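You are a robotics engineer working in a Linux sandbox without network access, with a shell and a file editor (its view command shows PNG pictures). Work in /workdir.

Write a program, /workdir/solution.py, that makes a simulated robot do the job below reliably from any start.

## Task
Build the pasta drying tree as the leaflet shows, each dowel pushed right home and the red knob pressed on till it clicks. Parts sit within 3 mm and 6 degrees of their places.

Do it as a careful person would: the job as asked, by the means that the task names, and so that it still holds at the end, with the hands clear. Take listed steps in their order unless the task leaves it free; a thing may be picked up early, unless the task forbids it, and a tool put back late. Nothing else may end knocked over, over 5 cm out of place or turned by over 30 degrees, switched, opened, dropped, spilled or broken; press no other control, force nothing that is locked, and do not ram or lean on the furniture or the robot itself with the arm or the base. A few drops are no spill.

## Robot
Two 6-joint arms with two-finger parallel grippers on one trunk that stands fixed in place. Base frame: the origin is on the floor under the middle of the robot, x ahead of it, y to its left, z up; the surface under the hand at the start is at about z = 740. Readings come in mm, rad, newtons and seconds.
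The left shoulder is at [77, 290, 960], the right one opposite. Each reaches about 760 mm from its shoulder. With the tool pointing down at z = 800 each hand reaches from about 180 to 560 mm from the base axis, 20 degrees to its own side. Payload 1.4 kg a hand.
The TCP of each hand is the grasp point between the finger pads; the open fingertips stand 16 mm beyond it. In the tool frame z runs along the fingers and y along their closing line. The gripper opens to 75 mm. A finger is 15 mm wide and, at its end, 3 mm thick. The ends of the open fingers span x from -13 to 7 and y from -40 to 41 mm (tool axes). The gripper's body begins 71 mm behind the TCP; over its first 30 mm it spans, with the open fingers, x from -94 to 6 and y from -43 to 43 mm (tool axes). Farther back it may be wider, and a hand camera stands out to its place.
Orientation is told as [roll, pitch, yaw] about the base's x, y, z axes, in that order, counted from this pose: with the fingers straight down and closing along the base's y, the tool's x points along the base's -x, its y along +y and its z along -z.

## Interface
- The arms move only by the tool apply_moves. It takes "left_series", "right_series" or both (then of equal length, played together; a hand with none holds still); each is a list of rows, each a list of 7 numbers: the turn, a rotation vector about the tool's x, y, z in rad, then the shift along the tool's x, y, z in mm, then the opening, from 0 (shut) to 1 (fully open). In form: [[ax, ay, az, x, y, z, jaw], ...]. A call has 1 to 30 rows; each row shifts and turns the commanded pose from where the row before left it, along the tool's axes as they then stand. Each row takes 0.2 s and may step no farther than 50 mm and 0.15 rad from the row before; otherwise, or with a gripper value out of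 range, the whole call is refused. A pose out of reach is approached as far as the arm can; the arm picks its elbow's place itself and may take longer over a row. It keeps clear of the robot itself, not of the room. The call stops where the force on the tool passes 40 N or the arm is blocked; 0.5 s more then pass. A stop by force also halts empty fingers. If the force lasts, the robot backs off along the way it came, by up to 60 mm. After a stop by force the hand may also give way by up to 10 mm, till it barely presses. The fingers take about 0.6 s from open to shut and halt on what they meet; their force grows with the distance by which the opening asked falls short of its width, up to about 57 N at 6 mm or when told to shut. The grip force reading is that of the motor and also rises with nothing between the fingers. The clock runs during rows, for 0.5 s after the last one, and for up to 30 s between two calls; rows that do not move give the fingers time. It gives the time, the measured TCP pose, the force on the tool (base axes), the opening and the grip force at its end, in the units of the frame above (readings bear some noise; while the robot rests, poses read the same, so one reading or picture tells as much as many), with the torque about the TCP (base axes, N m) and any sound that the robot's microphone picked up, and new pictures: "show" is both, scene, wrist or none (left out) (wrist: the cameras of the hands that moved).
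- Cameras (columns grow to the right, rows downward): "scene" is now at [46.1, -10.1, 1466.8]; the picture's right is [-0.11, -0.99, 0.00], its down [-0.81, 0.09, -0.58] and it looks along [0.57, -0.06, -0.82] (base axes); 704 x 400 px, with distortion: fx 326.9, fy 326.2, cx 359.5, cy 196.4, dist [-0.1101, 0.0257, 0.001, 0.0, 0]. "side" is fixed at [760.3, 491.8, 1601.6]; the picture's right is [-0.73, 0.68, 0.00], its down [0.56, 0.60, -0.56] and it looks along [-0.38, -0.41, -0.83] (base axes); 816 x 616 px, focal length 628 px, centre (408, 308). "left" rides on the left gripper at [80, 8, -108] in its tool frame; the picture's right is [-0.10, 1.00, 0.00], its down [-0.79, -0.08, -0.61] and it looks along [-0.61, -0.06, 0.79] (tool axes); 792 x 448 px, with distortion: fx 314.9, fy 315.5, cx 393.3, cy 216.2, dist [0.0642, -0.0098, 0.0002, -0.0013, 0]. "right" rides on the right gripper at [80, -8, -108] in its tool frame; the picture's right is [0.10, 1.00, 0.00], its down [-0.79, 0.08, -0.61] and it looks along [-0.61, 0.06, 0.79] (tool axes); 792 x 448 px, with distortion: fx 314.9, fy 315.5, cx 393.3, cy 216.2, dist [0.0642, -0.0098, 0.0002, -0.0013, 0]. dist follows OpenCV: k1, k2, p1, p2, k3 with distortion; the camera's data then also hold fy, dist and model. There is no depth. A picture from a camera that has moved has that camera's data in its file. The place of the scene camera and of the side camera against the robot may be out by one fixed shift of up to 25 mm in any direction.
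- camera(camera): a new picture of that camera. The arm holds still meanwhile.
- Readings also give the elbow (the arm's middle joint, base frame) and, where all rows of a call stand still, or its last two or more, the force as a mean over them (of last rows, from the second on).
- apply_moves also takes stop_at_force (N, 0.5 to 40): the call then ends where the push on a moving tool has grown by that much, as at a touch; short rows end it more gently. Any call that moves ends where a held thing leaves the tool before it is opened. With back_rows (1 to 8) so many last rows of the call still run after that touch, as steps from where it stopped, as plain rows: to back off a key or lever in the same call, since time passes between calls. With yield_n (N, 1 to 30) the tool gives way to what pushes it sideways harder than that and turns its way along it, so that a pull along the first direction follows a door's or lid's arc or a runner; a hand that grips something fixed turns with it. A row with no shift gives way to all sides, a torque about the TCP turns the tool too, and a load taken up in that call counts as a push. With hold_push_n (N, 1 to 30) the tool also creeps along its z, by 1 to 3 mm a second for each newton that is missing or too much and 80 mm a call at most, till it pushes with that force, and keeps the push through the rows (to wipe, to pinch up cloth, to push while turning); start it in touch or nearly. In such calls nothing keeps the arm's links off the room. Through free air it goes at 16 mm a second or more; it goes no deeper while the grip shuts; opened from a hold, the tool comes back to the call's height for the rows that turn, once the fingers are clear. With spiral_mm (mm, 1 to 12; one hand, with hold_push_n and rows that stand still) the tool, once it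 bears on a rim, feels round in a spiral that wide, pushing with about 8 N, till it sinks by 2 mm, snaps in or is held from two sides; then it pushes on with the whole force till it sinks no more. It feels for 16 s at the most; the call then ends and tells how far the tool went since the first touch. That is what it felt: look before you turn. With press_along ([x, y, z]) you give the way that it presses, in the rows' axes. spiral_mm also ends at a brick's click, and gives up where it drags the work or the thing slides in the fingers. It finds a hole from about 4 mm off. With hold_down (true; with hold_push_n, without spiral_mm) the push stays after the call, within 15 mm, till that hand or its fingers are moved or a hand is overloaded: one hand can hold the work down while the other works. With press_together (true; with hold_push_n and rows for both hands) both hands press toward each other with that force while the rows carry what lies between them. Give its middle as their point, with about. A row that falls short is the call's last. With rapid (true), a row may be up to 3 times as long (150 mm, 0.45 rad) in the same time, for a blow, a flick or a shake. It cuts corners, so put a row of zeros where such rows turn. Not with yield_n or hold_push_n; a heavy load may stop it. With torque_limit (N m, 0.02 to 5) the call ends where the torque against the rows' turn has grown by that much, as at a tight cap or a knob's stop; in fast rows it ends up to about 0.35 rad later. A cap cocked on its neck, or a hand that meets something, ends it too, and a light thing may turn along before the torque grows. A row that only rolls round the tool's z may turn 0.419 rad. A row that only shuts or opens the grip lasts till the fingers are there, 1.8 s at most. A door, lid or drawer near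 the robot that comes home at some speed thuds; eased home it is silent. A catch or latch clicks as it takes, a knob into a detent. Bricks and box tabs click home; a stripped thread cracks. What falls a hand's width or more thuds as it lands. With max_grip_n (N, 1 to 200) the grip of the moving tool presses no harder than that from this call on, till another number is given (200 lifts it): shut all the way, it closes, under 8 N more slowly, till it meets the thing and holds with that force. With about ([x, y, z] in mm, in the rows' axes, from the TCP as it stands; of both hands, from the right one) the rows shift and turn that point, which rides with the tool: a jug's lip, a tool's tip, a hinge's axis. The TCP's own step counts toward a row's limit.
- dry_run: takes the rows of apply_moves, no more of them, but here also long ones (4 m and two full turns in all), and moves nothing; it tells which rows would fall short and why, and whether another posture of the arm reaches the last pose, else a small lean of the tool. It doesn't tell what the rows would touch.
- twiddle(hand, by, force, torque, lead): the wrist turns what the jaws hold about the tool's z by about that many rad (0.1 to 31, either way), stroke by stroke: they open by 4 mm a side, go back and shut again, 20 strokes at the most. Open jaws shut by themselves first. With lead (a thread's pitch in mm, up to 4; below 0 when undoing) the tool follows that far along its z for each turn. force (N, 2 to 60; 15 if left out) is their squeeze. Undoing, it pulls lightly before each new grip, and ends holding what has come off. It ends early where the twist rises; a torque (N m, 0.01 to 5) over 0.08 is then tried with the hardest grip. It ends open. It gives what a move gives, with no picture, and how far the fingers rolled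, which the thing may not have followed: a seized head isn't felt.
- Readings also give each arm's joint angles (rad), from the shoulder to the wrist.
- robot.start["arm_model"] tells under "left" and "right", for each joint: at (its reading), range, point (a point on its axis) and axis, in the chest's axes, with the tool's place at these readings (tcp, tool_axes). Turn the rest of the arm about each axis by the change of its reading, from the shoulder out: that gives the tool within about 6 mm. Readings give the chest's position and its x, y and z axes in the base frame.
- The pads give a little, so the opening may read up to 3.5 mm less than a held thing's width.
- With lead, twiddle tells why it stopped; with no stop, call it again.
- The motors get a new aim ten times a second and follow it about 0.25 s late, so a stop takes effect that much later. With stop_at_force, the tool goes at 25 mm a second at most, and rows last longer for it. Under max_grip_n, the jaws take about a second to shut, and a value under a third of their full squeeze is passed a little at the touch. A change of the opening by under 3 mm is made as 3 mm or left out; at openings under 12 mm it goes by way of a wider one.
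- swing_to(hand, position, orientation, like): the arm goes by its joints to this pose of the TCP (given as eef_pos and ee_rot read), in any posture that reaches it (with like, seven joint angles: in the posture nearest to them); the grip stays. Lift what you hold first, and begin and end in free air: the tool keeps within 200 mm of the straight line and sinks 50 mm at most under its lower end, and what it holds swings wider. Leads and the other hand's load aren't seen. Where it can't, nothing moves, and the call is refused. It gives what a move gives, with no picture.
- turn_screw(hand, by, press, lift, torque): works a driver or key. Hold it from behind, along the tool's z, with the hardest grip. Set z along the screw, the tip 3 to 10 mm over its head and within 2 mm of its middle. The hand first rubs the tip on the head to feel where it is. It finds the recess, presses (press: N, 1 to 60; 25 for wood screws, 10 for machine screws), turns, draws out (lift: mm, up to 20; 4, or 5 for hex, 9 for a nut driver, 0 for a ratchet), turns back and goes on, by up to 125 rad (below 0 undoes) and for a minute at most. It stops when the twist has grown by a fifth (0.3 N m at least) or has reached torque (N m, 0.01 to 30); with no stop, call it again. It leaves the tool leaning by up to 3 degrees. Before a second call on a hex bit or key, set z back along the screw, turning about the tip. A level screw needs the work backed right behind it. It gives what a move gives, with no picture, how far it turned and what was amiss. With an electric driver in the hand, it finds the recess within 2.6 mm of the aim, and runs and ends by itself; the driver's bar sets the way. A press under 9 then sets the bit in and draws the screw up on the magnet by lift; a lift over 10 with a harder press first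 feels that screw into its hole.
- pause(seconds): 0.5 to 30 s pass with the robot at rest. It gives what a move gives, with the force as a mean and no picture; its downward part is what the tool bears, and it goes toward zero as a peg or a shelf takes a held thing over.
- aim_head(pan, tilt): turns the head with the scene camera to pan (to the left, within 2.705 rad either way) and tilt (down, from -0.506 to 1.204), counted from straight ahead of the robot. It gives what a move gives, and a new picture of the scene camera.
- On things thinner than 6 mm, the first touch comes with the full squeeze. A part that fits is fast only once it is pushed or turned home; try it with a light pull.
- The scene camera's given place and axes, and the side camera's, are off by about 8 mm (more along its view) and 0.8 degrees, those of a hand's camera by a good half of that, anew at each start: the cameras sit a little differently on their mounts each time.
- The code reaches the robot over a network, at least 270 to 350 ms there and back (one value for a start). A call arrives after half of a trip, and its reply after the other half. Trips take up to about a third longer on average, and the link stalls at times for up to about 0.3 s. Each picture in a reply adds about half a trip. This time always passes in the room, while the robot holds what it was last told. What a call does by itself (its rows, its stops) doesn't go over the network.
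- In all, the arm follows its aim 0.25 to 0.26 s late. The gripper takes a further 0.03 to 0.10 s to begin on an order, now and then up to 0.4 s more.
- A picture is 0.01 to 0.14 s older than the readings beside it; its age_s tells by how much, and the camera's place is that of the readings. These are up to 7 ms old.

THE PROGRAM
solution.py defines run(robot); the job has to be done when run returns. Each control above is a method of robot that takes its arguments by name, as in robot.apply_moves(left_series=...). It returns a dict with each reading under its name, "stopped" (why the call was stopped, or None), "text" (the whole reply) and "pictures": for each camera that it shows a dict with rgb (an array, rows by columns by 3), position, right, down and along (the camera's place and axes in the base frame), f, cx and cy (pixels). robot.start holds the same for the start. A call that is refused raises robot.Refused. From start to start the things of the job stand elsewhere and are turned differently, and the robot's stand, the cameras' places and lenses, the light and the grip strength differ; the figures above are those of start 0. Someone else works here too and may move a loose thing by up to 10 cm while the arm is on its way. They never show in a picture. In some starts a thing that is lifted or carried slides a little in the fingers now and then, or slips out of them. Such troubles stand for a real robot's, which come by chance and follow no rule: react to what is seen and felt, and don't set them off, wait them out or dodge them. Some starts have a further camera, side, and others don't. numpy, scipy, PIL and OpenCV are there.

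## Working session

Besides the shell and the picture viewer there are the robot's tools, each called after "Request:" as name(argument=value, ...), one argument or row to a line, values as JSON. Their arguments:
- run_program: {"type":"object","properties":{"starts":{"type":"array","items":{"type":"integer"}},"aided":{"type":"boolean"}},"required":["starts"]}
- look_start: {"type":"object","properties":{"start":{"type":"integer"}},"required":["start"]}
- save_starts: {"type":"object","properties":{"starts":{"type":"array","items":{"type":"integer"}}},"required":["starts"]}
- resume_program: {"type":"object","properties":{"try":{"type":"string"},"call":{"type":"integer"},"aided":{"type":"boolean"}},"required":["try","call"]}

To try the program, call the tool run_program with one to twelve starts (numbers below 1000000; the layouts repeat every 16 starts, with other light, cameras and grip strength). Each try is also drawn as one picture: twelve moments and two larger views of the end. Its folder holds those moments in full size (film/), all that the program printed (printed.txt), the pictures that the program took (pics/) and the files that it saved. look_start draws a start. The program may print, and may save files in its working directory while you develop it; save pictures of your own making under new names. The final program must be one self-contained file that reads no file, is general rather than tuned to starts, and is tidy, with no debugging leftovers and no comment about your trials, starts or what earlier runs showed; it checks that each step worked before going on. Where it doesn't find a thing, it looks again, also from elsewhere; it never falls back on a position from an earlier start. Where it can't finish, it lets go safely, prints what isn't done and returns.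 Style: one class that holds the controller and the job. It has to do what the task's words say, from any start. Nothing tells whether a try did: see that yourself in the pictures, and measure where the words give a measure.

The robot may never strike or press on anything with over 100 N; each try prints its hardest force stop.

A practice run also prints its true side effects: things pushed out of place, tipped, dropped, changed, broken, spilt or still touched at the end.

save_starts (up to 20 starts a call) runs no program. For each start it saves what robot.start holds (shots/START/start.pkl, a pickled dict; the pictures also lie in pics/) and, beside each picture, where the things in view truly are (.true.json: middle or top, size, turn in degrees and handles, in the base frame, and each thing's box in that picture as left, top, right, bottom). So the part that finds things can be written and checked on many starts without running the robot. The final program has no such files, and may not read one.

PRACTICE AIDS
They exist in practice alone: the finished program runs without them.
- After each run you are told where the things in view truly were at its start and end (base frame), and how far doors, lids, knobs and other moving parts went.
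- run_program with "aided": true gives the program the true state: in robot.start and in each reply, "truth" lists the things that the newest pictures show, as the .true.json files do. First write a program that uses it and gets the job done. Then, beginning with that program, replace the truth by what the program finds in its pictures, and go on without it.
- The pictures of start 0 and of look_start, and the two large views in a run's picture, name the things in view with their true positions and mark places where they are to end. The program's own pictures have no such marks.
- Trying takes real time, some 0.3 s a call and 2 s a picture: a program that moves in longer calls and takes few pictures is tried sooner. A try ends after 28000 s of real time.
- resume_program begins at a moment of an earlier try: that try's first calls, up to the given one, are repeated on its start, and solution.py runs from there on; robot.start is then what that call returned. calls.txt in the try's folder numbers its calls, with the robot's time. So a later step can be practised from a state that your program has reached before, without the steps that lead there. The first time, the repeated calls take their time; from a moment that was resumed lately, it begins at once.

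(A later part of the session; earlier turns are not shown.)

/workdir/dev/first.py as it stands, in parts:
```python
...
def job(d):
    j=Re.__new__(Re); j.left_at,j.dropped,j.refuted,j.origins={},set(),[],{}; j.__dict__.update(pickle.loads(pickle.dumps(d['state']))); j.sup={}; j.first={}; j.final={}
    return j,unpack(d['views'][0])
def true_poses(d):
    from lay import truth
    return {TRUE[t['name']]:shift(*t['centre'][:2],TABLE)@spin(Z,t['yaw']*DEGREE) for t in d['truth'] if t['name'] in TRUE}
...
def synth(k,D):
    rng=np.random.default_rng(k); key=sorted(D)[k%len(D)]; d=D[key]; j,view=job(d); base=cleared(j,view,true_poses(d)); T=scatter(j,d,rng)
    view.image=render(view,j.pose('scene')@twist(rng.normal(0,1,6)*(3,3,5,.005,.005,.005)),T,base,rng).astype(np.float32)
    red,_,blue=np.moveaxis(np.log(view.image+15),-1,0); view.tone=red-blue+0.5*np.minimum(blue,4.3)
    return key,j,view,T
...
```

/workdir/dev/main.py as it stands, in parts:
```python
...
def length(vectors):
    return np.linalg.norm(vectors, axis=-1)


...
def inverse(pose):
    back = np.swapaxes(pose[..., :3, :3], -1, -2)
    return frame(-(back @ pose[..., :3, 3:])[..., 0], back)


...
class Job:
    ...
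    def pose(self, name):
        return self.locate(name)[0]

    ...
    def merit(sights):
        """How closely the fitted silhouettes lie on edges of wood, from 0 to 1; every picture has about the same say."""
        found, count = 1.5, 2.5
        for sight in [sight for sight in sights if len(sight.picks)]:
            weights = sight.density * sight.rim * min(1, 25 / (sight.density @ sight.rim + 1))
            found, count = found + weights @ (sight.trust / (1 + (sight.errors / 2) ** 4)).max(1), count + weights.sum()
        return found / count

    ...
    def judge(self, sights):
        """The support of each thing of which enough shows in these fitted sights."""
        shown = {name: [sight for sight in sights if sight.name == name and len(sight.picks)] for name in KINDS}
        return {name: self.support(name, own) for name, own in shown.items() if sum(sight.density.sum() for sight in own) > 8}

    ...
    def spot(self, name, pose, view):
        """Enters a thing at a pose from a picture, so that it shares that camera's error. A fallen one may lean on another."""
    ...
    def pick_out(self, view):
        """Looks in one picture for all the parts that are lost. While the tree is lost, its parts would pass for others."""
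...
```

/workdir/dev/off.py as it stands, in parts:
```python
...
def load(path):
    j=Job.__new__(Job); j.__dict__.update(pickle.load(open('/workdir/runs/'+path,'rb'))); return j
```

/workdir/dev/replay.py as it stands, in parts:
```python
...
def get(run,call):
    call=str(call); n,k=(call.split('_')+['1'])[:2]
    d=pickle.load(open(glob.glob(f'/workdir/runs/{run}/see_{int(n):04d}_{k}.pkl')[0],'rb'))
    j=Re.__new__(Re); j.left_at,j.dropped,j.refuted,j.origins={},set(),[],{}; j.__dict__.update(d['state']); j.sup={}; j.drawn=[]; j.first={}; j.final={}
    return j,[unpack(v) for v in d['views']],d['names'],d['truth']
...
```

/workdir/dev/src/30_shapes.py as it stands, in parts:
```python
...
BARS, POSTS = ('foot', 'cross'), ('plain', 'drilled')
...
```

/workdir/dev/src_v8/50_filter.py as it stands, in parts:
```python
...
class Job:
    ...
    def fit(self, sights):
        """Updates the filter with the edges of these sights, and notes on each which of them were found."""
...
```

```bash
cd /workdir/dev && cat src/75_carry.py
```

```text
    # ------------------------------------------------------------------------------------------ planning

    def ease(self, hand, holds, opening, layout, away, touch=()):
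        """The cost of each of these poses for a hand that comes along its fingers, and can go by the vector away."""
        joints = self.posture(hand, np.array([holds, holds @ shift(z=-STAND_OFF), frame(away) @ holds]))
        costs, reached = np.full(holds.shape[:-2], np.inf), leeway(joints).min(0) > 0.02
        if reached.any():
            room = self.room(hand, joints[:2, reached], opening, layout, touch=touch).min(0)
            costs[reached] = np.where(room > 1, strain(joints[:, reached]).mean(0) + np.clip(10 - room, 0, None) / 10, np.inf)
        for bad in self.bad_holds:
            costs += 2 * (np.abs((holds - bad) * (60, 60, 60, 1)).max((-1, -2)) < 8)
        return costs

    def plan(self, name, goals, costs=0.0, away=LIFT * Z, hands=HANDS, grips=None, pose=None):
        """The best hand and grip for taking a thing to one of the goals, or None. costs are added by goal and grip."""
        grips, twins, plans = grips or GRIPS[name], KINDS[name].twins, []
        pose = self.pose(name) if pose is None else pose
        for hand in [hand for hand in self.free_hands() if hand in hands]:
            holds = (pose @ twins)[:, None] @ grips.poses
            taking = self.ease(hand, holds, grips.opening, {**self.layout(), name: pose}, LIFT * Z, [name])
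            usable = np.isfinite(taking).any(0)
            if usable.any() and len(goals):
                putting = np.full((len(goals), len(usable)), np.inf)
                putting[:, usable] = self.ease(hand, goals[:, None] @ grips.poses[usable], grips.opening, self.layout(name), away)
                putting += costs
                totals = grips.costs + taking.min(0) + putting.min(0)
                best = np.argmin(totals)
                plans.append(Box(hand=hand, grip=grips.poses[best], width=grips.widths[best], weak=grips.weak[best],
                                 opening=grips.opening, cost=totals[best], twin=twins[np.argmin(taking[:, best])],
                                 goal=np.argmin(putting[:, best])))
        return min((plan for plan in plans if np.isfinite(plan.cost)), key=lambda plan: plan.cost, default=None)

    def clearance(self, balls, layout):
        """How far sets of balls keep from the things of a layout and from the table's edge."""
        edge = (self.inside_table(balls) - balls[..., 3]).min(-1) + 20
        return np.min([edge, gap_to_box(balls, *ROBOT_PLATE), *gaps_to_things(balls, layout)], 0)

    def free_places(self, name, stance):
        """Poses in which a thing can rest off the building site: first those that are handy and far from the table's edge."""
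        x, y, turns = mesh(np.arange(230, 560, 30), np.arange(-500, 301, 30), np.arange(0, 360, 30) * DEGREE)
        poses = shift(x, y, TABLE) @ spin(Z, turns) @ shift(*-carry(stance, KINDS[name].middle)[:2]) @ stance
        balls = place_balls(poses, KINDS[name].balls)
        room = self.clearance(balls, self.layout(name))
        free = (room > 30) & ((length(balls[..., :2] - self.site) - balls[..., 3]).min(-1) > KEEP_OFF.get(name, SITE_RADIUS) + 10)
        shoulder = SHOULDER[PUSHER if name in DOWELS else HOLDER]
        costs = (np.abs(length(np.c_[x, y] - shoulder[:2]) - 330) / 60 + np.clip(80 - room, 0, None) / 20
                 + np.clip(170 - self.inside_table(np.c_[x, y]), 0, None) / 35 + length(np.c_[x, y] - self.pose(name)[:2, 3]) / 300)
        return poses[[k for k in np.argsort(costs, kind='stable') if free[k]]]

    # ------------------------------------------------------------------------------------------ carrying

    def take_hold(self, name, plan):
        """Closes a hand on a thing, looking at it on the way in."""
        hand = plan.hand
        self.park(OTHER[hand])
        self.relabel(name, plan.twin)
        self.jaw[hand] = plan.opening
        self.travel(hand, self.posture(hand, self.pose(name) @ plan.grip @ shift(z=-STAND_OFF)))
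        self.confirm([name], hand)
        self.slide(hand, self.pose(name) @ plan.grip @ shift(z=-22))
        self.confirm([name], hand)
        self.bad_holds.append(self.pose(name) @ plan.grip)
        self.nudge(hand, self.pose(name) @ plan.grip, 1.2)
        if length(self.miss(f'{hand} hand', name, plan.grip)[:3]) > 6:
            raise RuntimeError(f'the hand does not get to the {KINDS[name].label}')
        self.taken[hand] = Box(name=name, plan=plan, origin=self.pose(name), join=None)
        self.set_jaws(hand, 0.0)
        if not self.holds(hand):
            raise RuntimeError(f'the fingers missed the {KINDS[name].label}')
        self.bad_holds.pop()

    def holds(self, hand):
        width = self.taken[hand].plan.width
        return width - 5 < self.gap[hand] < width + 3

    def check_load(self, hand, *cameras):
        """Makes sure that a thing is still in the fingers, and measures how it lies in them."""
        name = self.taken[hand].name
        if not self.holds(hand):
            raise RuntimeError(f'the {KINDS[name].label} has slipped out')
        self.loosen(name, spread(1.5, 1.5))
        self.confirm([name], *cameras)

    def can_put(self, hand, poses):
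        """At which of these poses the hand can leave the thing that it holds, as that now lies in the fingers."""
        held = self.taken[hand]
        joints = self.posture(hand, self.holding(hand, poses))
        return self.room(hand, joints, held.plan.opening, self.layout(held.name)) > 0

    def check_grip(self, hand, pose):
        """Gives up the step if a thing has slid so far in the fingers that it cannot be put at this pose."""
        held = self.taken[hand]
        slid = twist_of(self.values[held.name] @ held.plan.grip)
        if length(slid * (1, 1, 1, 50, 50, 50)) > 6 and not self.can_put(hand, pose):
            raise RuntimeError(f'the {KINDS[held.name].label} has slid too far in the fingers')

    def pick_up(self, name, plan):
        """Takes a thing and lifts it. A knob under the edge of the robot's plate is drawn out first."""
        self.take_hold(name, plan)
        self.origins.setdefault(name, self.pose(name))
        self.hang(name, f'{plan.hand} hand')
        tool = self.pose(f'{plan.hand} hand')
        lifted = hand_balls(shift(x=np.arange(0, 61, 10), z=LIFT) @ tool, self.gap[plan.hand])
        out = 10.0 * np.sum(gap_to_box(lifted, *ROBOT_PLATE) < 5)
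        if out and name == 'knob':
            tool = shift(x=out) @ tool
            self.slide(plan.hand, shift(z=8) @ tool)
        self.nudge(plan.hand, shift(z=LIFT) @ tool, 5.0)
        self.check_load(plan.hand, plan.hand)

    def let_go(self, hand):
        """Opens the fingers and draws them back."""
        held = self.taken.pop(hand)
        self.left_at[held.name] = self.pose(f'{hand} hand')[:3, 3]
        self.set_jaws(hand, held.plan.opening)
        back = self.pose(f'{hand} hand') @ shift(z=-STAND_OFF)
        if leeway(self.posture(hand, back)) > -0.04:
            self.slide(hand, back, 20)
        self.trim[hand] = np.zeros(6)

    def holding(self, hand, pose):
        """The pose of a hand at which the thing that it holds has this pose."""
        return pose @ inverse(self.values[self.taken[hand].name])

    def ground(self, name, pose):
        """Tells the filter that a thing now rests on the table, as it would at this pose."""
        self.uproot(name, None)
        self.loosen(name, spread(2, 2))
        self.rest(name, pose, 0.05)

    def set_down(self, hand, pose):
        """Puts a held thing down. One that has slid too far for that is righted by its touching down."""
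        held = self.taken[hand]
        self.travel(hand, self.posture(hand, shift(z=LIFT) @ pose @ held.plan.grip))
        self.loosen(held.name, spread(1.5, 1.5))
        self.follow([held.name], hand)
        goal = self.holding(hand, pose) if self.can_put(hand, pose) else pose @ held.plan.grip
        self.nudge(hand, shift(z=6) @ goal, 1.5)
        self.slide(hand, shift(z=-3) @ goal, 5)
        self.follow([held.name], hand)
        self.ground(held.name, pose)
        self.let_go(hand)
        self.confirm([held.name], hand)

    def is_handy(self, name, pose):
        """Whether a part that lay at this pose could be taken from there to where it belongs."""
        goals = shift(*self.site, TABLE + HEIGHTS[name]) @ SPINS if name in HEIGHTS else pose @ KINDS[name].twins
        hands = [PUSHER] if name in DOWELS else [HOLDER] if name == 'knob' else HANDS
        return self.plan(name, goals, hands=hands, pose=pose) is not None

    def berths(self, name):
        """For a dowel, its poses in the free places on its rest from which one has been taken before."""
        poses = np.reshape([pose for other, pose in self.origins.items() if name in DOWELS and other in DOWELS], (-1, 4, 4))
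        poses = poses[self.clearance(place_balls(poses, DOWEL.balls), self.layout(name, 'rack')) > 15]
        return (poses[:, None] @ DOWEL.twins).reshape(-1, 4, 4)

    def ways_aside(self, name, pose, grips):
        """Yields plans for moving a thing to a free place, each with that place; those to a handy place come first."""
        berths = self.berths(name)
        plan = self.plan(name, berths, grips=grips) if len(berths) else None
        if plan:
            yield plan, berths[plan.goal]
        places, others = self.free_places(name, pose), []
        for goals in np.array_split(np.vstack([places[:360], places[360::5]]), 50):
            plan = self.plan(name, goals, grips=grips)
            if plan:
                others.append((plan, goals[plan.goal]))
                goals = goals[[self.is_handy(name, goal) for goal in goals]]
                plan = self.plan(name, goals, grips=grips)
            if plan:
                yield plan, goals[plan.goal]
        yield from others

    def resting_poses(self, name):
        """How a thing may be put down: as it should rest, or else in a way from which that can be reached."""
        now = self.pose(name)
        if name in DOWELS:
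            return [shift(z=5) @ LAID]
        if name in POSTS and not stands(now):
            return [frame(), TOPPLED @ spin(Z, wrapped(heading(now[2, :2]), np.pi / 4) - heading(now[2, :2]))]
        if name == 'knob' and not stands(now):
            return [frame(), ROLLED, ROLLED @ FLIP]
        if name == 'cross' and not stands(now):
            return [frame(), on_edge(40 * DEGREE) @ (frame() if now[2, 0] < 0 else FLIP)]
        return [frame()]

    def put_aside(self, name):
        """Moves a thing to a free place, and rights it as far as it can."""
        self.make_sure(name)
        for pose in self.resting_poses(name):
            for grips in MOVING_GRIPS[name]:
                for plan, place in self.ways_aside(name, pose, grips):
                    self.pick_up(name, plan)
                    return self.set_down(plan.hand, place)
        self.tow(name)

    def hooks(self, hand, name, end):
        """The best way for a fingertip to get behind one end of a bar and draw it towards the site: its cost and poses."""
        pose, (centre, half) = self.pose(name), KINDS[name].boxes[0]
        outward = end * pose[:3, np.argmax(half)]
        far = np.cross(Z, outward) * np.sign(np.cross(Z, outward) @ (pose[:3, 3] - (*BEST_SITE, TABLE)))
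        corner = carry(pose, centre[:3, 3]) + half.max() * outward + np.median(half) * far
        insets, sides, yaws, pitches, rolls = mesh((-4, 0, 6, 15), (-1, 1), *(np.arange(*span) * DEGREE for span in (
            (-42, 43, 7), (-40, 81, 5), (-75, 76, 15))))
        holds = (frame(corner + 16 * far - np.outer(insets, outward)) @ hand_down(pitches, heading(corner - SHOULDER[hand]) + yaws)
                 @ spin(Z, rolls) @ shift(-2, sides * (FULL_GAP / 2 + 1), -13))
        moves = np.array([14 * outward + LIFT * Z, 14 * outward, 0 * Z, -30 * far - 22 * outward, -130 * far - 50 * outward])
        reached = np.flatnonzero(leeway(self.posture(hand, frame(moves[:2, None]) @ holds)).min(0) > 0.03)
        reached = reached[self.room(hand, self.posture(hand, holds[reached]), FULL_GAP, {name: pose}) > 0]
        ways = frame(moves[:, None]) @ holds[reached]
        joints = self.posture(hand, ways)
        room = self.room(hand, joints, FULL_GAP, self.layout(name)).min(0)
        costs = np.where(room > 4, strain(joints).mean(0) + np.clip(10 - room, 0, None) / 4 - insets[reached] / 5, np.inf)
        return (costs.min(), hand, inverse(pose) @ ways[:, np.argmin(costs)]) if len(costs) else (np.inf, hand, None)

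    def tow(self, name):
        """Draws a bar or a fallen post that no hand can grip towards the site, with a fingertip hooked behind one of its ends."""
        ways = [self.hooks(hand, name, end) for hand in self.free_hands() for end in (-1, 1)
                if name in BARS or name in POSTS and not stands(self.pose(name))]
        cost, hand, way = min(ways, key=lambda entry: entry[0], default=(np.inf, None, None))
        if not np.isfinite(cost):
            raise RuntimeError(f'no hand reaches the {KINDS[name].label}')
        self.park(OTHER[hand])
        self.jaw[hand] = FULL_GAP
        self.travel(hand, self.posture(hand, self.pose(name) @ way[0]))
        self.confirm([name], hand)
        self.nudge(hand, self.pose(name) @ way[1], 1.5)
        self.confirm([name], hand)
        way = self.pose(name) @ way
        self.lost.add(name)
        for pose in (*way[2:], shift(z=LIFT) @ way[-1]):
            self.slide(hand, pose, 8)

    def fetch(self, name, goals, **options):
        """Picks a thing up with a grip that suits one of the goals; if need be it is first laid down more handily."""
        for _ in range(5):
            self.make_sure(name)
            plan = self.plan(name, goals, **options)
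            if plan:
                self.pick_up(name, plan)
                return plan
            self.put_aside(name)
        raise RuntimeError(f'there is no grip on the {KINDS[name].label}')
```

```bash
cd /workdir/dev && export OMP_NUM_THREADS=1 && python3 first.py show 041_start4 041_start3 042_start3 042_start4 && cat src/50_filter.py
```

```text
BAD 041_start4 foot=100 cross=17 drilled=69 plain=95 knob=95 11s cross lost 
      foot@cross=2.61 foot@foot=3.38 foot@cross=2.42 foot@-=2.53 cross@foot=3.25 cross@cross=3.02 cross@-=2.82 cross@-=3.08 plain@-=2.45 plain@plain=3.27 plain@-=2.29 plain@drilled=2.79 drilled@drilled=3.00 drilled@-=2.67 drilled@plain=1.65 drilled@-=1.81 knob@knob=3.49
BAD 041_start3 foot=93 cross=42 drilled=86 plain=91 knob=100 13s cross lost 
      foot@foot=3.52 foot@cross=2.71 foot@-=3.27 foot@-=2.34 cross@cross=2.87 cross@foot=3.37 cross@-=3.06 cross@-=2.48 plain@-=2.92 plain@plain=3.33 plain@drilled=2.98 plain@-=2.77 drilled@drilled=3.40 drilled@-=2.81 drilled@drilled=2.77 drilled@plain=1.61 knob@knob=3.71
ok  042_start3 foot=100 cross=44 drilled=84 plain=88 knob=100 12s
ok  042_start4 foot=100 cross=74 drilled=64 plain=91 knob=90 11s
# ---------------------------------------------------------------------------------------------- the job

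ARM_ERROR = np.diag((np.array([1.5, 1.5, 1.5, 2.0, 2.0, 3.0]) * DEGREE) ** 2)
ARM_PLAY = spread(1.8, 0.45)
READING_NOISE = spread(0.4, 0.1)
BEST_SITE = np.array([400.0, -60.0])
HEIGHTS = {'plain': BAR_HEIGHT, 'drilled': BAR_HEIGHT + PLAIN_HEIGHT, 'knob': BAR_HEIGHT + PLAIN_HEIGHT + DRILLED_HEIGHT}
SITE_RADIUS = 165.0                # round the post, the table has to be free for the base to turn
KEEP_OFF = {'plain': 175.0, 'drilled': 175.0, 'knob': 270.0}   # nearer to the site, a part is in the way or out of reach
PUSH_HEADING = 103 * DEGREE        # where a hole points while its dowel is pushed in
LIGHT_PUSH, STRONGEST_PUSH = 4.5, 33.0   # N
LONGEST_LEAD = 0.43                # rad; a joint that lags farther behind its aim counts as blocked
FOUND = 0.42                       # the least support with which a thing counts as seen
TRIES = 6
LOOKOUTS = (('right', (480, -330, 870)), ('left', (480, 330, 870)), ('right', (480, -60, 870)), ('left', (480, 60, 870)))
PUSHER, HOLDER = 'left', 'right'


class Job:
    """Sees, plans and moves. A step that fails raises RuntimeError and is tried again after a fresh look."""

    def __init__(self, robot):
        self.robot = robot
        self.values, self.parents, self.slots, self.covariance = {}, {}, {}, np.zeros((0, 0))
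        self.joints, self.gap, self.force, self.bracket = {}, {}, {}, {}
        self.lost, self.unchecked, self.table, self.site = set(KINDS), set(), None, None
        self.taken, self.seats, self.placed, self.bad_holds, self.snapped = {}, {}, {}, [], False
        self.dropped, self.left_at, self.refuted, self.origins = set(), {}, [], {}
        self.put('stand', None, frame(), spread(15, 0))
        self.put('neck', 'stand', frame(), spread(0, 0))
        self.put('scene', 'neck', frame(), spread((6, 6, 10), 0.7))
        for hand in HANDS:
            self.put(f'{hand} arm', None, np.zeros(6), ARM_ERROR)
            self.put(f'{hand} hand', f'{hand} arm', frame(), ARM_PLAY)
        self.read(robot.start)
        for hand in HANDS:
            given = view_of(hand, robot.start['pictures'][hand]).given
            self.bracket[hand] = inverse(arm_at(hand, self.joints[hand]).tool) @ given
            self.put(hand, f'{hand} hand', self.bracket[hand], spread(4, 0.35))
        self.aim = dict(self.joints)
        self.trim = {hand: np.zeros(6) for hand in HANDS}
        self.jaw = dict.fromkeys(HANDS, FULL_GAP)

    # ------------------------------------------------------------------------------------------ the filter
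    # Every camera, hand and thing is a node whose value is its pose on its parent; an arm's value is the
    # error of its joint readings. The covariance covers small changes of all the values.

    def put(self, name, parent, value, doubt):
        """Sets a node anew, forgetting what was known of it."""
        if name not in self.slots:
            self.slots[name] = slice(len(self.covariance), len(self.covariance) + 6)
            self.covariance = np.pad(self.covariance, (0, 6))
        slot = self.slots[name]
        self.covariance[slot], self.covariance[:, slot] = 0, 0
        self.covariance[slot, slot] = doubt
        self.values[name], self.parents[name] = value, parent

    def loosen(self, name, doubt):
        self.covariance[self.slots[name], self.slots[name]] += doubt

    def locate(self, name):
        """A node's pose in the base frame, and how that moves with the values."""
        if name is None:
            return frame(), np.zeros((6, len(self.covariance)))
        pose, slopes = self.locate(self.parents[name])
        if name.endswith(' arm'):
            hand = name.split()[0]
            arm = arm_at(hand, self.joints[hand] + self.values[name])
            slopes[:, self.slots[name]] = np.c_[np.cross(arm.points, arm.axes), arm.axes].T
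            return arm.tool, slopes
        pose = pose @ self.values[name]
        slopes[:, self.slots[name]] = adjoint(pose)
        return pose, slopes

    def pose(self, name):
        return self.locate(name)[0]

    def lineage(self, name):
        return [] if name is None else [name, *self.lineage(self.parents[name])]

    def things(self):
        return [name for name in KINDS if name in self.values and not self.lost.intersection(self.lineage(name))]

    def parts(self):
        return [name for name in self.things() if KINDS[name].tracked]

    def riders(self, name):
        """The things that ride on a hand or on a thing, that thing included."""
        return [other for other in self.things() if name in self.lineage(other)]

    def hang(self, name, parent):
        """Makes a node ride on another parent from now on."""
        (pose, slopes), (base, base_slopes) = self.locate(name), self.locate(parent)
        change = np.eye(len(self.covariance))
        change[self.slots[name]] = adjoint(inverse(pose)) @ (slopes - base_slopes)
        self.covariance = change @ self.covariance @ change.T
        self.values[name], self.parents[name] = twist(twist_of(inverse(base) @ pose)), parent

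    def uproot(self, name, parent):
        """Hangs one of several joined parts on another parent, and the rest of them on that part."""
        chain = [node for node in self.lineage(name) if node in KINDS]
        for node, below in zip(chain, [parent] + chain):
            self.hang(node, below)

    def relabel(self, name, twin):
        """Takes a thing to lie turned in a way that leaves its outline as it is."""
        change = np.eye(len(self.covariance))
        change[self.slots[name], self.slots[name]] = adjoint(inverse(twin))
        self.covariance = change @ self.covariance @ change.T
        self.values[name] = self.values[name] @ twin

    def stepped(self, values, step):
        return {name: value + step[self.slots[name]] if value.ndim == 1 else value @ twist(step[self.slots[name]])
                for name, value in values.items()}

    def pin(self, name, base, place, doubt):
        """Tells the filter that a node lies at place on base, within this doubt."""
        (pose, slopes), (base_pose, base_slopes) = self.locate(name), self.locate(base)
        slopes = adjoint(inverse(pose)) @ (slopes - base_slopes)
        gain = self.covariance @ slopes.T @ np.linalg.inv(slopes @ self.covariance @ slopes.T + doubt)
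        self.values = self.stepped(self.values, gain @ twist_of(inverse(pose) @ base_pose @ place))
        self.covariance = self.covariance - gain @ slopes @ self.covariance

    def read(self, reply):
        for hand in HANDS:
            axes = Rotation.from_euler('xyz', reply[f'{hand}_ee_rot']).as_matrix()
            self.note_posture(hand, frame(reply[f'{hand}_eef_pos'], axes) @ hand_down())
            self.gap[hand], self.force[hand] = reply[f'{hand}_finger_gap'], np.array(reply[f'{hand}_wrist_force'])

    def note_posture(self, hand, tool):
        """Takes a reading of the tool's pose; the farther the arm has gone, the less is known of its play."""
        joints = joints_at(hand, tool)
        way = length(joints - self.joints.get(hand, joints))
        self.joints[hand] = joints
        if way > 1e-3:
            name, kept = f'{hand} hand', np.exp(-way / 0.8)
            self.values[name] = twist(kept * twist_of(self.values[name]))
            self.covariance[self.slots[name]] *= kept
            self.covariance[:, self.slots[name]] *= kept
            self.loosen(name, (1 - kept ** 2) * ARM_PLAY + READING_NOISE * min(1.0, way / 0.01))

    # ------------------------------------------------------------------------------------------ seeing

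    def photo(self, camera):
        view = view_of(camera, self.robot.camera(camera=camera)['pictures'][camera])
        if camera == 'scene':
            self.values['neck'] = view.given
        return view

    def blockers(self, camera, eye=None):
        """All that may stand in a camera's way, by name: solids, their pose in the camera's frame, and a margin."""
        back = inverse(self.pose(camera) if eye is None else eye)
        found = {name: (KINDS[name].fine.solids, back @ self.pose(name), 0.8) for name in self.things()}
        found['plate'] = (PLATE_SOLIDS, back @ ROBOT_PLATE[0], 0.0)
        for hand in HANDS:
            if hand == camera:
                found[f'{hand} hand'] = (gripper_solids(self.gap[hand])[2:], inverse(self.values[hand]), 1.0)
            else:
                found[f'{hand} hand'] = (gripper_solids(self.gap[hand]), back @ self.pose(f'{hand} hand'), 3.0)
                for k, link in enumerate(arm_at(hand, self.joints[hand]).links[1:4]):
                    found[f'{hand} link {k}'] = (LINK_SOLIDS[k], back @ link, 0.0)
        return found

    def lay(self, sights, root, anew):
        """Lays each sight's edges into its picture; anew also works out which show. Seams between parts have no say."""
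        blockers = {camera: self.blockers(camera) for camera in {s.view.camera for s in sights}} if anew else None
        for sight in sights:
            (eye, eye_slopes), (pose, slopes) = self.locate(sight.view.camera), self.locate(sight.name)
            pose = inverse(eye) @ pose
            if anew:
                others = {name: blocker for name, blocker in blockers[sight.view.camera].items() if name != sight.name}
                sight.picks, sight.rim = outline(sight.view, sight.model, pose, others.values())
                sight.say = np.where(sight.rim, 1, 0.1)
                for solids, place, _ in [others[name] for name in BARS + POSTS if name in others and sight.name in KINDS]:
                    seam = within(solids, carry(inverse(place) @ pose, sight.model.points[sight.picks]), 4.0)
                    sight.rim[seam], sight.say[seam] = False, 0
            sight.line = trace(sight.view, sight.model, pose, sight.picks)
            sight.modes = adjoint(inverse(eye)) @ (slopes - eye_slopes) @ root
        return [sight for sight in sights if len(sight.picks)]

    def hunt(self, sights):
        """A coarse search along the filter's main doubts for the step that best lays the silhouettes on wood."""
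        stride = max(1, sum(sight.rim.sum() for sight in sights) // 200)
        rims = [(s, np.flatnonzero(s.rim)[::stride]) for s in sights if s.rim.any()]
        moves = [s.line.slopes[picks].reshape(-1, 6) @ s.modes for s, picks in rims]
        if not moves:
            return 0.0
        _, sizes, modes = np.linalg.svd(np.vstack(moves) / np.sqrt(sum(map(len, moves)) / 2), full_matrices=False)
        modes = modes[sizes > 1.0][:8].T
        if not modes.size:
            return 0.0
        random, mean, root = np.random.default_rng(0), np.zeros(modes.shape[1]), 1.3 * np.eye(modes.shape[1])
        for gap, count in ((5, 5000), (4, 2000), (3, 1000), (2.5, 800), (2, 600), (1.5, 600)):
            tries = mean + random.standard_normal((count, len(mean))) @ root.T
            scores = -0.3 * np.sum(tries ** 2, 1)
            for (sight, picks), move in zip(rims, moves):
                pixels = sight.line.pixels[picks] + (tries @ (move @ modes).T).reshape(count, -1, 2)
                reach = gap * sight.line.normals[picks] * (0.5 if sight.view.camera == 'scene' else 1)
                scores += contrast(sight.view.tone, pixels - reach, pixels + reach).sum(1)
            best, weights = tries[np.argsort(-scores)[:30]], np.linspace(1, 0.1, 30) ** 2
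            mean = np.average(best, 0, weights)
            root = np.linalg.cholesky(1.5 * np.atleast_2d(np.cov(best.T, aweights=weights)) + 0.03 * root @ root.T)
        return modes @ best[:5].mean(0)

    def settle(self, sights, prior, root, total, widths):
        """Draws the edges home from a first guess, trusting ever narrower bands of pixels round them."""
        for number, width in enumerate(widths):
            self.values = self.stepped(prior, root @ total)
            shown = self.lay(sights, root, number == 0)
            for sight in shown:
                sight.width = max(0.5, width * (0.6 if sight.view.camera == 'scene' else 1))
                sight.offsets, sight.clear, wooden = edges_near(sight.view, sight.line, max(5, round(2 * sight.width)))
                sight.trust = sight.clear * (wooden if sight.name in KINDS else 1)
                sight.slopes = np.einsum('nij,ni->nj', sight.line.slopes, sight.line.normals)
                sight.density = np.clip(np.r_[length(np.diff(sight.line.pixels, axis=0)), 3] / 3, 0.2, 1)
            step = np.zeros(len(total))
            for _ in range(3):
                information, pull, score = np.eye(len(total)), -total, 0.0
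                for sight in shown:
                    weights, offsets = self.match(sight, sight.slopes @ (sight.modes @ step))
                    information = information + sight.modes.T @ (sight.slopes.T * weights @ sight.slopes) @ sight.modes
                    pull = pull + sight.modes.T @ (sight.slopes.T @ (weights * offsets))
                    score += weights.sum()
                step = np.linalg.solve(information, pull)
            total = total + step
        return Box(total=total, information=information, score=score - 0.5 * total @ total)

    def fit(self, sights):
        """Updates the filter with the edges of these sights, and notes on each which of them were found."""
        sizes, axes = np.linalg.eigh(self.covariance)
        root = axes[:, sizes > 1e-12] * np.sqrt(sizes[sizes > 1e-12])
        prior, still = self.values, np.zeros(root.shape[1])
        guesses = [still, still + self.hunt(self.lay(sights, root, True))]
        best = max((self.settle(sights, prior, root, guess, (4, 3, 2, 1.4, 1)) for guess in guesses), key=lambda fit: fit.score)
        best = self.settle(sights, prior, root, best.total, (1, 0.7, 0.5, 0.5))
        self.values = self.stepped(prior, root @ best.total)
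        self.covariance = root @ np.linalg.solve(best.information, root.T)

    @staticmethod
    def match(sight, expected):
        """Picks for each sample the edge that agrees best with the offset expected; gives weights and offsets."""
        sight.errors = np.abs(sight.offsets - expected[:, None])
        agreement = sight.trust / (1 + (sight.errors / (1.5 * sight.width)) ** 2) ** 2
        best = (np.arange(len(expected)), np.argmax(agreement, 1))
        return agreement[best] * sight.density / max(1.0, sight.width) ** 2, sight.offsets[best]

    @staticmethod
    def merit(sights):
        """How closely the fitted silhouettes lie on edges of wood, from 0 to 1; every picture has about the same say."""
        found, count = 1.5, 2.5
        for sight in [sight for sight in sights if len(sight.picks)]:
            weights = sight.density * sight.rim * min(1, 25 / (sight.density @ sight.rim + 1))
            found, count = found + weights @ (sight.trust / (1 + (sight.errors / 2) ** 4)).max(1), count + weights.sum()
        return found / count

    def support(self, name, sights):
        """The share of a thing's edges that was found, for that way of moving it in which the share is least."""
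        middle, found, expected, count = self.pose(name) @ frame(KINDS[name].middle), 0, 0, 25
        for sight in sights:
            slopes = sight.slopes @ adjoint(inverse(self.pose(sight.view.camera)) @ middle) / sight.line.scale[:, None]
            glare = sample(sight.view.image, sight.line.pixels[None])[0].min(-1) > 240
            weights = sight.density * sight.say * np.where(glare, 0.2, 1)
            hits = np.any((sight.errors < np.clip(2.5 * sight.line.scale, 2, 5)[:, None]) & (sight.clear > 0.15), 1)
            found, expected = found + slopes.T * (weights * hits) @ slopes, expected + slopes.T * weights @ slopes
            count += weights.sum()
        slight = 0.02 * count * np.diag([1, 1, 1, 1600, 1600, 1600])
        return np.linalg.eigvals(np.linalg.solve(expected + slight, found + slight)).real.min()

    def sights(self, views, names):
        return [Box(view=view, name=name, model=KINDS[name].fine) for view in views for name in names
                if in_picture(view, carry(inverse(self.pose(view.camera)) @ self.pose(name), KINDS[name].balls[:, :3]), -40).any()]

    def judge(self, sights):
        """The support of each thing of which enough shows in these fitted sights."""
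        shown = {name: [sight for sight in sights if sight.name == name and len(sight.picks)] for name in KINDS}
        return {name: self.support(name, own) for name, own in shown.items() if sum(sight.density.sum() for sight in own) > 8}

    def see(self, views, names=None):
        """Fits the things to the pictures, leaving out those that are not where they were. Gives their support."""
        sights = self.sights(views, self.parts() if names is None else names)
        before, seen = (self.values, self.covariance), {}
        while sights:
            for in_own_hand in (True, False):
                group = [sight for sight in sights if (sight.name in self.riders(f'{sight.view.camera} hand')) == in_own_hand]
                if group:
                    self.fit(group)
            seen.update(self.judge(sights))
            if all(seen.get(sight.name, 1) > FOUND for sight in sights):
                break
            self.values, self.covariance = before
            sights = [sight for sight in sights if seen.get(sight.name, 0) > FOUND]
        return seen

    def find_mount(self, hand, views):
        """Finds where a hand's camera sits, from the edges of the open fingers."""
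        model, mount = finger_marks(self.gap[hand]), self.bracket[hand]
        moves = np.column_stack(mesh(*[np.arange(-12, 12.1, 1.5)] * 3))
        scores = np.zeros(len(moves))
        for view in views:
            normals, image = trace(view, model, inverse(mount), slice(None)).normals, np.log(view.image + 15)
            for batch in np.array_split(np.arange(len(moves)), 10):
                pixels = project(view, carry(inverse(mount), model.points - moves[batch, None]))
                profile = np.array([sample(image, pixels + step * normals) for step in range(-3, 4)])
                scores[batch] += np.minimum(length(profile[2:] - profile[:-2]).max(0), 0.25).mean(1)
        self.put(hand, f'{hand} hand', frame(moves[np.argmax(scores)]) @ mount, spread(1.5, 0.35))
        self.fit([Box(view=view, name=f'{hand} hand', model=model) for view in views])
        self.loosen(hand, spread(0.3, 0.1))

    def likenesses(self, name):
        """The turns of a part that cannot be told apart from afar: a post's sides and ends, the ways a knob may lie."""
        pose, ball = self.pose(name), shift(z=KNOB_CENTRE)
        if name == 'knob':
            rolled = spin(Z, np.arange(0, 360, 6) * DEGREE) @ frame(axes=ROLLED[:3, :3])
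            return inverse(pose) @ frame((pose @ ball)[:3, 3]) @ np.vstack([frame()[None], rolled]) @ inverse(ball)
        if stands(pose):
            return spin(Z, np.arange(0, 360 if name in POSTS else 1, 4) * DEGREE)
        if name not in POSTS:
            return np.array([frame(), end_for_end(KINDS[name])])
        shifts, rolls = mesh(np.arange(-30, 31, 2), np.arange(0, 360, 45) * DEGREE)
        return np.vstack([flip @ shift(z=shifts) @ spin(Z, rolls) for flip in (frame(), end_for_end(KINDS[name]))])

    def find_turn(self, name, view):
        """Finds from its finer edges and its holes how a part is turned."""
        thing, turns = KINDS[name], self.likenesses(name)
        blockers = [blocker for other, blocker in self.blockers(view.camera).items() if other != name]
        scores = np.zeros(len(turns))
        for k, pose in enumerate(inverse(self.pose(view.camera)) @ self.pose(name) @ turns):
            picks, _ = outline(view, thing.fine, pose, blockers)
            if len(picks):
                offsets, trust, _ = edges_near(view, trace(view, thing.fine, pose, picks), 2)
                scores[k] = np.sum((trust / (1 + offsets ** 2)).max(1) - 0.2) + 30 * darkness(view, thing, pose, blockers)
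        self.relabel(name, turns[np.argmax(scores)])
        self.jog(name, 1, 3)
```

View /tmp/m.png

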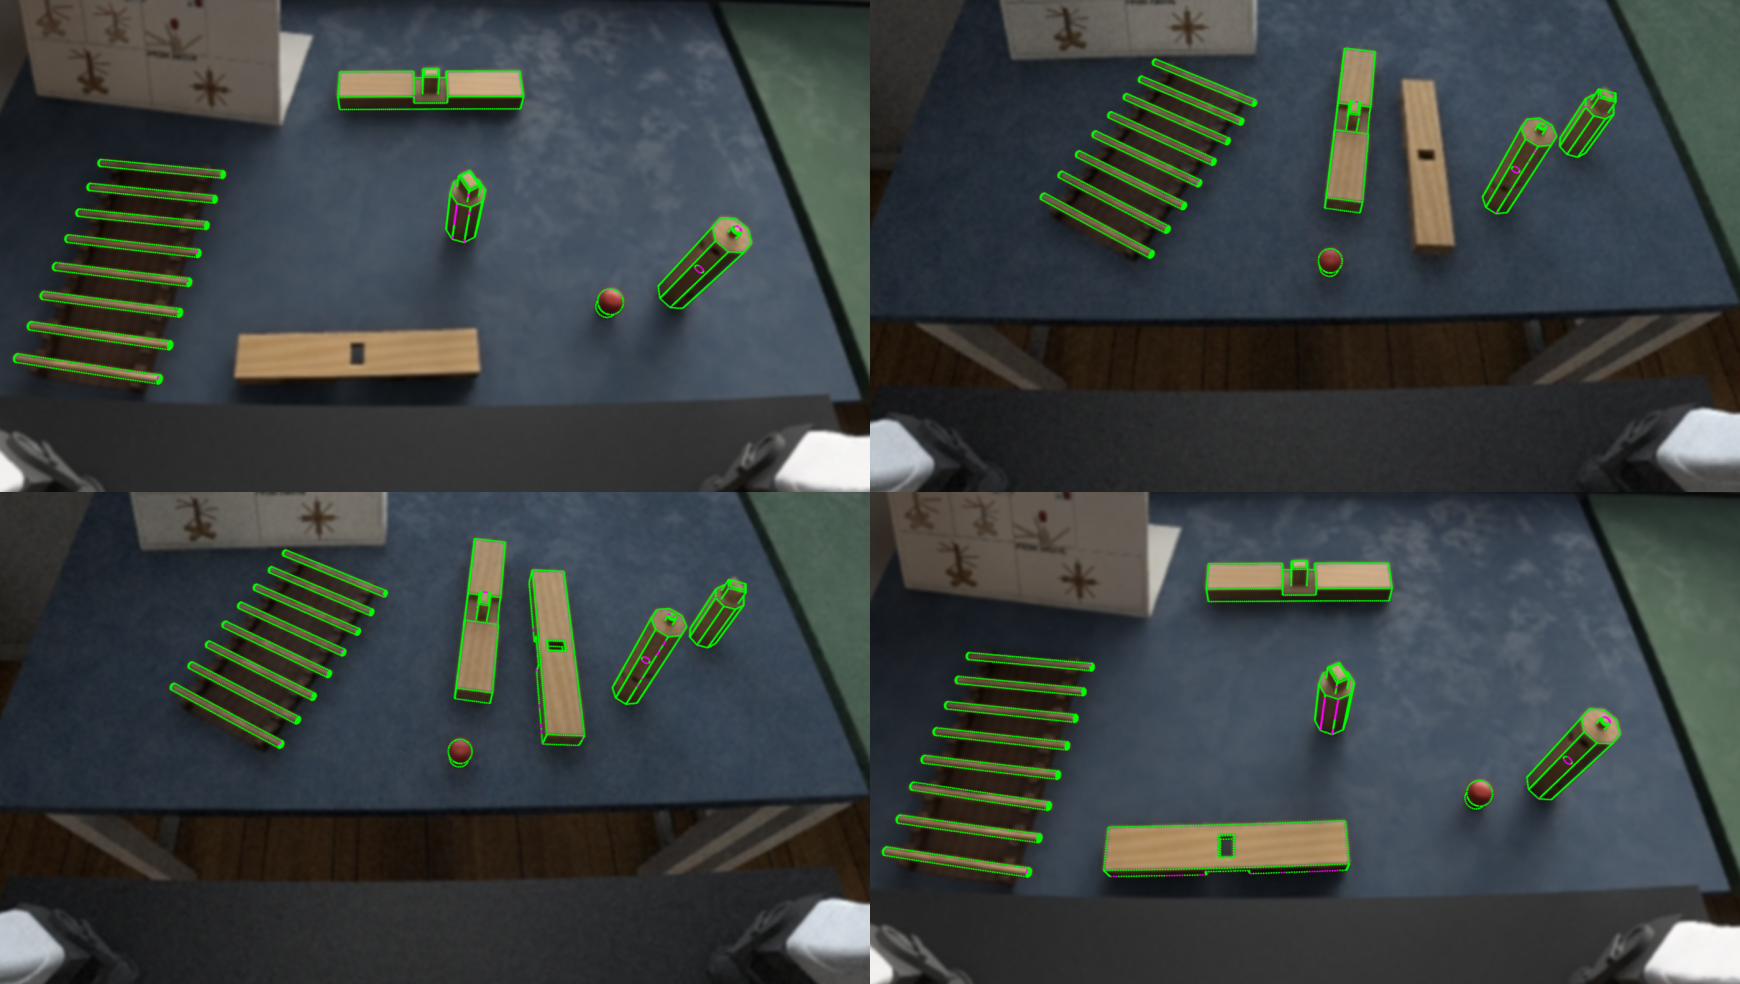

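```bash
cd /workdir/dev && export OMP_NUM_THREADS=1 && cat > t7.py <<'E'
from first import *
D=pickle.load(open('data/first.pkl','rb'))
for k in sys.argv[1:]:
    key,j,view,T=(k,*job(D[k]),true_poses(D[k])) if k in D else synth(int(k),D)
    def imagine(name,pose,view,self=j):
        guess = copy(self)
        for field in ('values', 'parents', 'slots', 'covariance', 'lost', 'unchecked'):
            setattr(guess, field, copy(getattr(self, field)))
        guess.spot(name, pose, view)
        sights = guess.sights([view], [name])
        guess.fit(sights)
        m,s=guess.merit(sights),guess.judge(sights).get(name, 0)
        if name in BARS:
            near=min(T,key=lambda n:length((T[n]-pose)[:2,3]))
            print(k,name,'near',near,np.round((inverse(T[near])@pose)[:2,3]),'->',np.round((inverse(T[near])@guess.pose(name))[:2,3]),f'merit {m:.2f} sup {s:.2f}')
        return m+s
    j.imagine=imagine
    j.pick_out(view)
E
python3 t7.py 041_start4 041_start3 040_start111 048_start50; cat src/40_pictures.py | sed -n 60,163p
```

```text
041_start4 foot near cross [ 12. -23.] -> [ 15. -10.] merit 0.62 sup 0.40
041_start4 foot near foot [ 8. 10.] -> [ 9. 14.] merit 0.83 sup 1.00
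041_start4 foot near cross [14. 18.] -> [ 16. -10.] merit 0.62 sup 0.39
041_start4 foot near cross [ 11. -65.] -> [ -5. -40.] merit 0.77 sup 0.46
041_start4 cross near foot [ 8. 10.] -> [11. 15.] merit 0.77 sup 0.91
041_start4 cross near cross [13.  2.] -> [15. -8.] merit 0.77 sup 0.74
041_start4 cross near cross [ 12. -40.] -> [ 7. -7.] merit 0.76 sup 0.69
041_start4 cross near cross [ 6. 43.] -> [25. -9.] merit 0.93 sup 0.92
041_start3 foot near foot [-2.  8.] -> [-5.  9.] merit 0.91 sup 0.93
041_start3 foot near cross [16. 10.] -> [9. 6.] merit 0.62 sup 0.42
041_start3 foot near foot [-44.  10.] -> [-4. 10.] merit 0.91 sup 1.00
041_start3 foot near cross [14. 52.] -> [5. 4.] merit 0.61 sup 0.42
041_start3 cross near cross [16. 10.] -> [10.  5.] merit 0.73 sup 0.42
041_start3 cross near foot [-2.  8.] -> [-5.  9.] merit 0.86 sup 0.86
041_start3 cross near foot [-44.  10.] -> [-4.  6.] merit 0.86 sup 0.83
041_start3 cross near cross [14. 52.] -> [12.  3.] merit 0.72 sup 0.42
040_start111 foot near cross [-12. -19.] -> [ -3. -17.] merit 0.63 sup 0.47
040_start111 foot near foot [33. 21.] -> [ 0. 20.] merit 0.91 sup 1.00
040_start111 foot near foot [74. 17.] -> [-2. 24.] merit 0.90 sup 1.00
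040_start111 foot near cross [-13. -61.] -> [ -4. -52.] merit 0.45 sup 0.34
040_start111 cross near foot [25. 22.] -> [38. 19.] merit 0.90 sup 0.82
040_start111 cross near cross [-12. -19.] -> [ -3. -18.] merit 0.76 sup 0.97
040_start111 cross near foot [66. 18.] -> [16. 21.] merit 0.85 sup 0.46
040_start111 cross near foot [-18.  17.] -> [ 3. 23.] merit 0.85 sup 0.84
048_start50 foot near foot [-4. -1.] -> [-12.  -7.] merit 0.77 sup 0.97
048_start50 foot near cross [ -1. -57.] -> [  9. -63.] merit 0.55 sup 0.42
048_start50 foot near cross [ 2. 26.] -> [9. 7.] merit 0.70 sup 0.52
048_start50 foot near foot [31. -0.] -> [-13.  -2.] merit 0.77 sup 0.96
048_start50 cross near foot [-4. -1.] -> [-12.  -8.] merit 0.71 sup 0.89
048_start50 cross near cross [ -1. -57.] -> [ 11. -63.] merit 0.53 sup 0.31
048_start50 cross near cross [5. 8.] -> [12.  7.] merit 0.86 sup 0.84
048_start50 cross near foot [31. -0.] -> [-13.  -8.] merit 0.70 sup 0.89
    picks = np.flatnonzero(np.where(model.smooth, first ^ second, first | second))
    points = model.points[picks] + model.sunk[picks, None] * unit(sight[picks])
    picks = picks[visible(view, carry(pose, points), [(model.solids, pose, -0.05), *blockers])]
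    return picks, (first ^ second)[picks]


def trace(view, model, pose, picks):
    """Where edge samples lie in the picture, their outward normals, and how they move with the shape's pose."""
    points = carry(pose, model.points[picks])
    pixels = project(view, points)
    by_shift = np.stack([project(view, points + 0.01 * axis) - pixels for axis in (X, Y, Z)], -1) * 100
    along = unit(np.einsum('nij,nj->ni', by_shift, model.tangents[picks] @ pose[:3, :3].T))
    outward = np.einsum('nij,nj->ni', by_shift, (model.first[picks] + model.second[picks]) @ pose[:3, :3].T)
    normals = np.c_[-along[:, 1], along[:, 0]]
    normals *= np.where(np.sum(outward * normals, 1) < 0, -1, 1)[:, None]
    return Box(pixels=pixels, normals=normals, scale=view.focal[0] / points[:, 2],
               slopes=np.concatenate([by_shift, np.cross(points[:, None], by_shift)], -1))


def edges_near(view, line, reach):
    """For each sample the three strongest edges within reach.

    Gives their offsets along its normal and, from 0 to 1, how clear they are and how much like wood on their inner side.
    """
    steps = np.arange(-reach - 2, reach + 2.01, 0.5)
    across = line.pixels[:, None] + steps[:, None] * line.normals[:, None]
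    along = (line.normals[:, ::-1] * (1, -1))[:, None]
    profile = sum(sample(view.image, across + side * along, cv2.INTER_CUBIC) for side in (-1.5, 0, 1.5)).clip(0) / 3
    slope = length(profile[:, 4:-2] - profile[:, 2:-4])
    before, middle, after = slope[:, :-2], slope[:, 1:-1], slope[:, 2:]
    peaks = np.where((middle > before) & (middle >= after), middle, 0)
    places = steps[4:-4] + 0.25 * (before - after) / np.minimum(before - 2 * middle + after, -1e-6)
    warmth = np.log((profile[:, :-8, 0] + 5) / (profile[:, :-8, 2] + 5))
    peaks, places, warmth = (np.take_along_axis(values, np.argsort(-peaks, 1)[:, :3], 1) for values in (peaks, places, warmth))
    strength = peaks * np.clip(110 / (profile.mean((1, 2)) + 25), 0.9, 2.2)[:, None]
    trust = np.clip(strength / 14 - 0.15, 0, 1) * (0.7 + 0.3 * strength / (strength[:, :1] + 1e-6))
    return places, trust, np.clip(0.3 + 3.5 * warmth, 0.3, 1)


def contrast(tone, inner, outer):
    """From -1 to 1: how much more like wood the inner pixels are than the outer ones; 0 where the tone is blanked."""
    return np.nan_to_num(np.tanh((sample(tone, inner) - sample(tone, outer)) / 0.4))


def relief(view, tone, inner, outer):
    """Like contrast, but for wood that lies on wood: where the outer pixels are blanked, any change of shade counts."""
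    inside, outside = (np.log(sample(view.image, pixels) + 15) for pixels in (inner, outer))
    shade = np.tanh(length(inside - outside) / 0.4) * np.sign(inside[..., 0] - inside[..., 2] - 0.2)
    return np.where(np.isnan(sample(tone, outer)), 0.5 * shade, contrast(tone, inner, outer))


def ridge(view, tone, inner, outer):
    """Like contrast, but for a thin rod: how much brighter wood at the inner pixels is than what lies on both sides."""
    middle, *sides = (np.log(sample(view.image, pixels) + 15) for pixels in (inner, outer, 2 * inner - outer))
    height = np.tanh((middle[..., 0] - np.maximum(*sides)[..., 0]).clip(0) / 0.25) * (middle[..., 0] - middle[..., 2] > 0.15)
    return np.where(np.isnan(sample(tone, inner)), 0.1 * height, 1.3 * height - 0.3)


def scan(view, eye, rate, thing, stances, spots):
    """Tries a thing in every stance on every spot; gives each spot's best pose and how its silhouette is rated."""
    back, model, scores = inverse(eye), thing.rough, []
    gap = min(7.0, thing.boxes[0][1].min() + 1.5)
    for stance in stances:
        points = carry(stance, model.points) + spots[:, None]
        tangents, first, second = (v @ stance[:3, :3].T for v in (model.tangents, model.first, model.second))
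        sight = eye[:3, 3] - points
        rim = (np.sum(sight * first, -1) > 0) ^ (np.sum(sight * second, -1) > 0)
        used = rim.any(0)
        outward = unit(np.cross(tangents[used], sight[:, used]))
        outward *= gap * np.sign(np.sum(outward * (first + second)[used], -1, keepdims=True))
        inner, outer = (project(view, carry(back, points[:, used] + side * outward)) for side in (-0.7, 1))
        scores.append(np.sum(rate(inner, outer) * rim[:, used], 1) / rim.sum(1))
    return frame(spots) @ stances[np.argmax(scores, 0)], np.max(scores, 0)


def patches(mask, share=1.0):
    """The largest patch of a mask, and those that have at least this share of its size."""
    labels = cv2.connectedComponents(cv2.morphologyEx(mask.astype(np.uint8), cv2.MORPH_OPEN, np.ones((3, 3))))[1]
    sizes = np.bincount(labels[labels > 0], minlength=1)
    return (sizes >= max(share * sizes.max(), 1))[labels]


def blank(view, eye, tone, thing, pose):
    """Blanks the part of a tone picture that a thing covers."""
    cover = np.zeros(tone.shape, np.uint8)
    for centre, half in thing.boxes:
        corners = carry(inverse(eye) @ pose @ centre, slab(-1, 1, -1, 1, -1, 1) * half)
        cv2.fillConvexPoly(cover, cv2.convexHull(project(view, corners).clip(-5000, 5000).round().astype(np.int32)), 1)
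    tone[cover > 0] = np.nan


def darkness(view, thing, pose, blockers=()):
    """How dark the picture is where a thing at this pose (in the camera's frame) has its holes, summed over them."""
    total = 0.0
    for pit in thing.pits:
        mouth = pose @ pit
        facing = -unit(mouth[:3, 3]) @ mouth[:3, 2]
        points = carry(mouth, np.array([(0, 0, 0.2), (16, 0, 0.2), (-16, 0, 0.2)]))
        if facing > 0.2 and visible(view, points[:1], blockers)[0]:
            hole, *beside = np.log(sample(view.image, project(view, points)[None])[0, :, 0] + 10)
            total += np.clip(np.mean(beside) - hole, 0, 1.5) - 0.25
    return total
```

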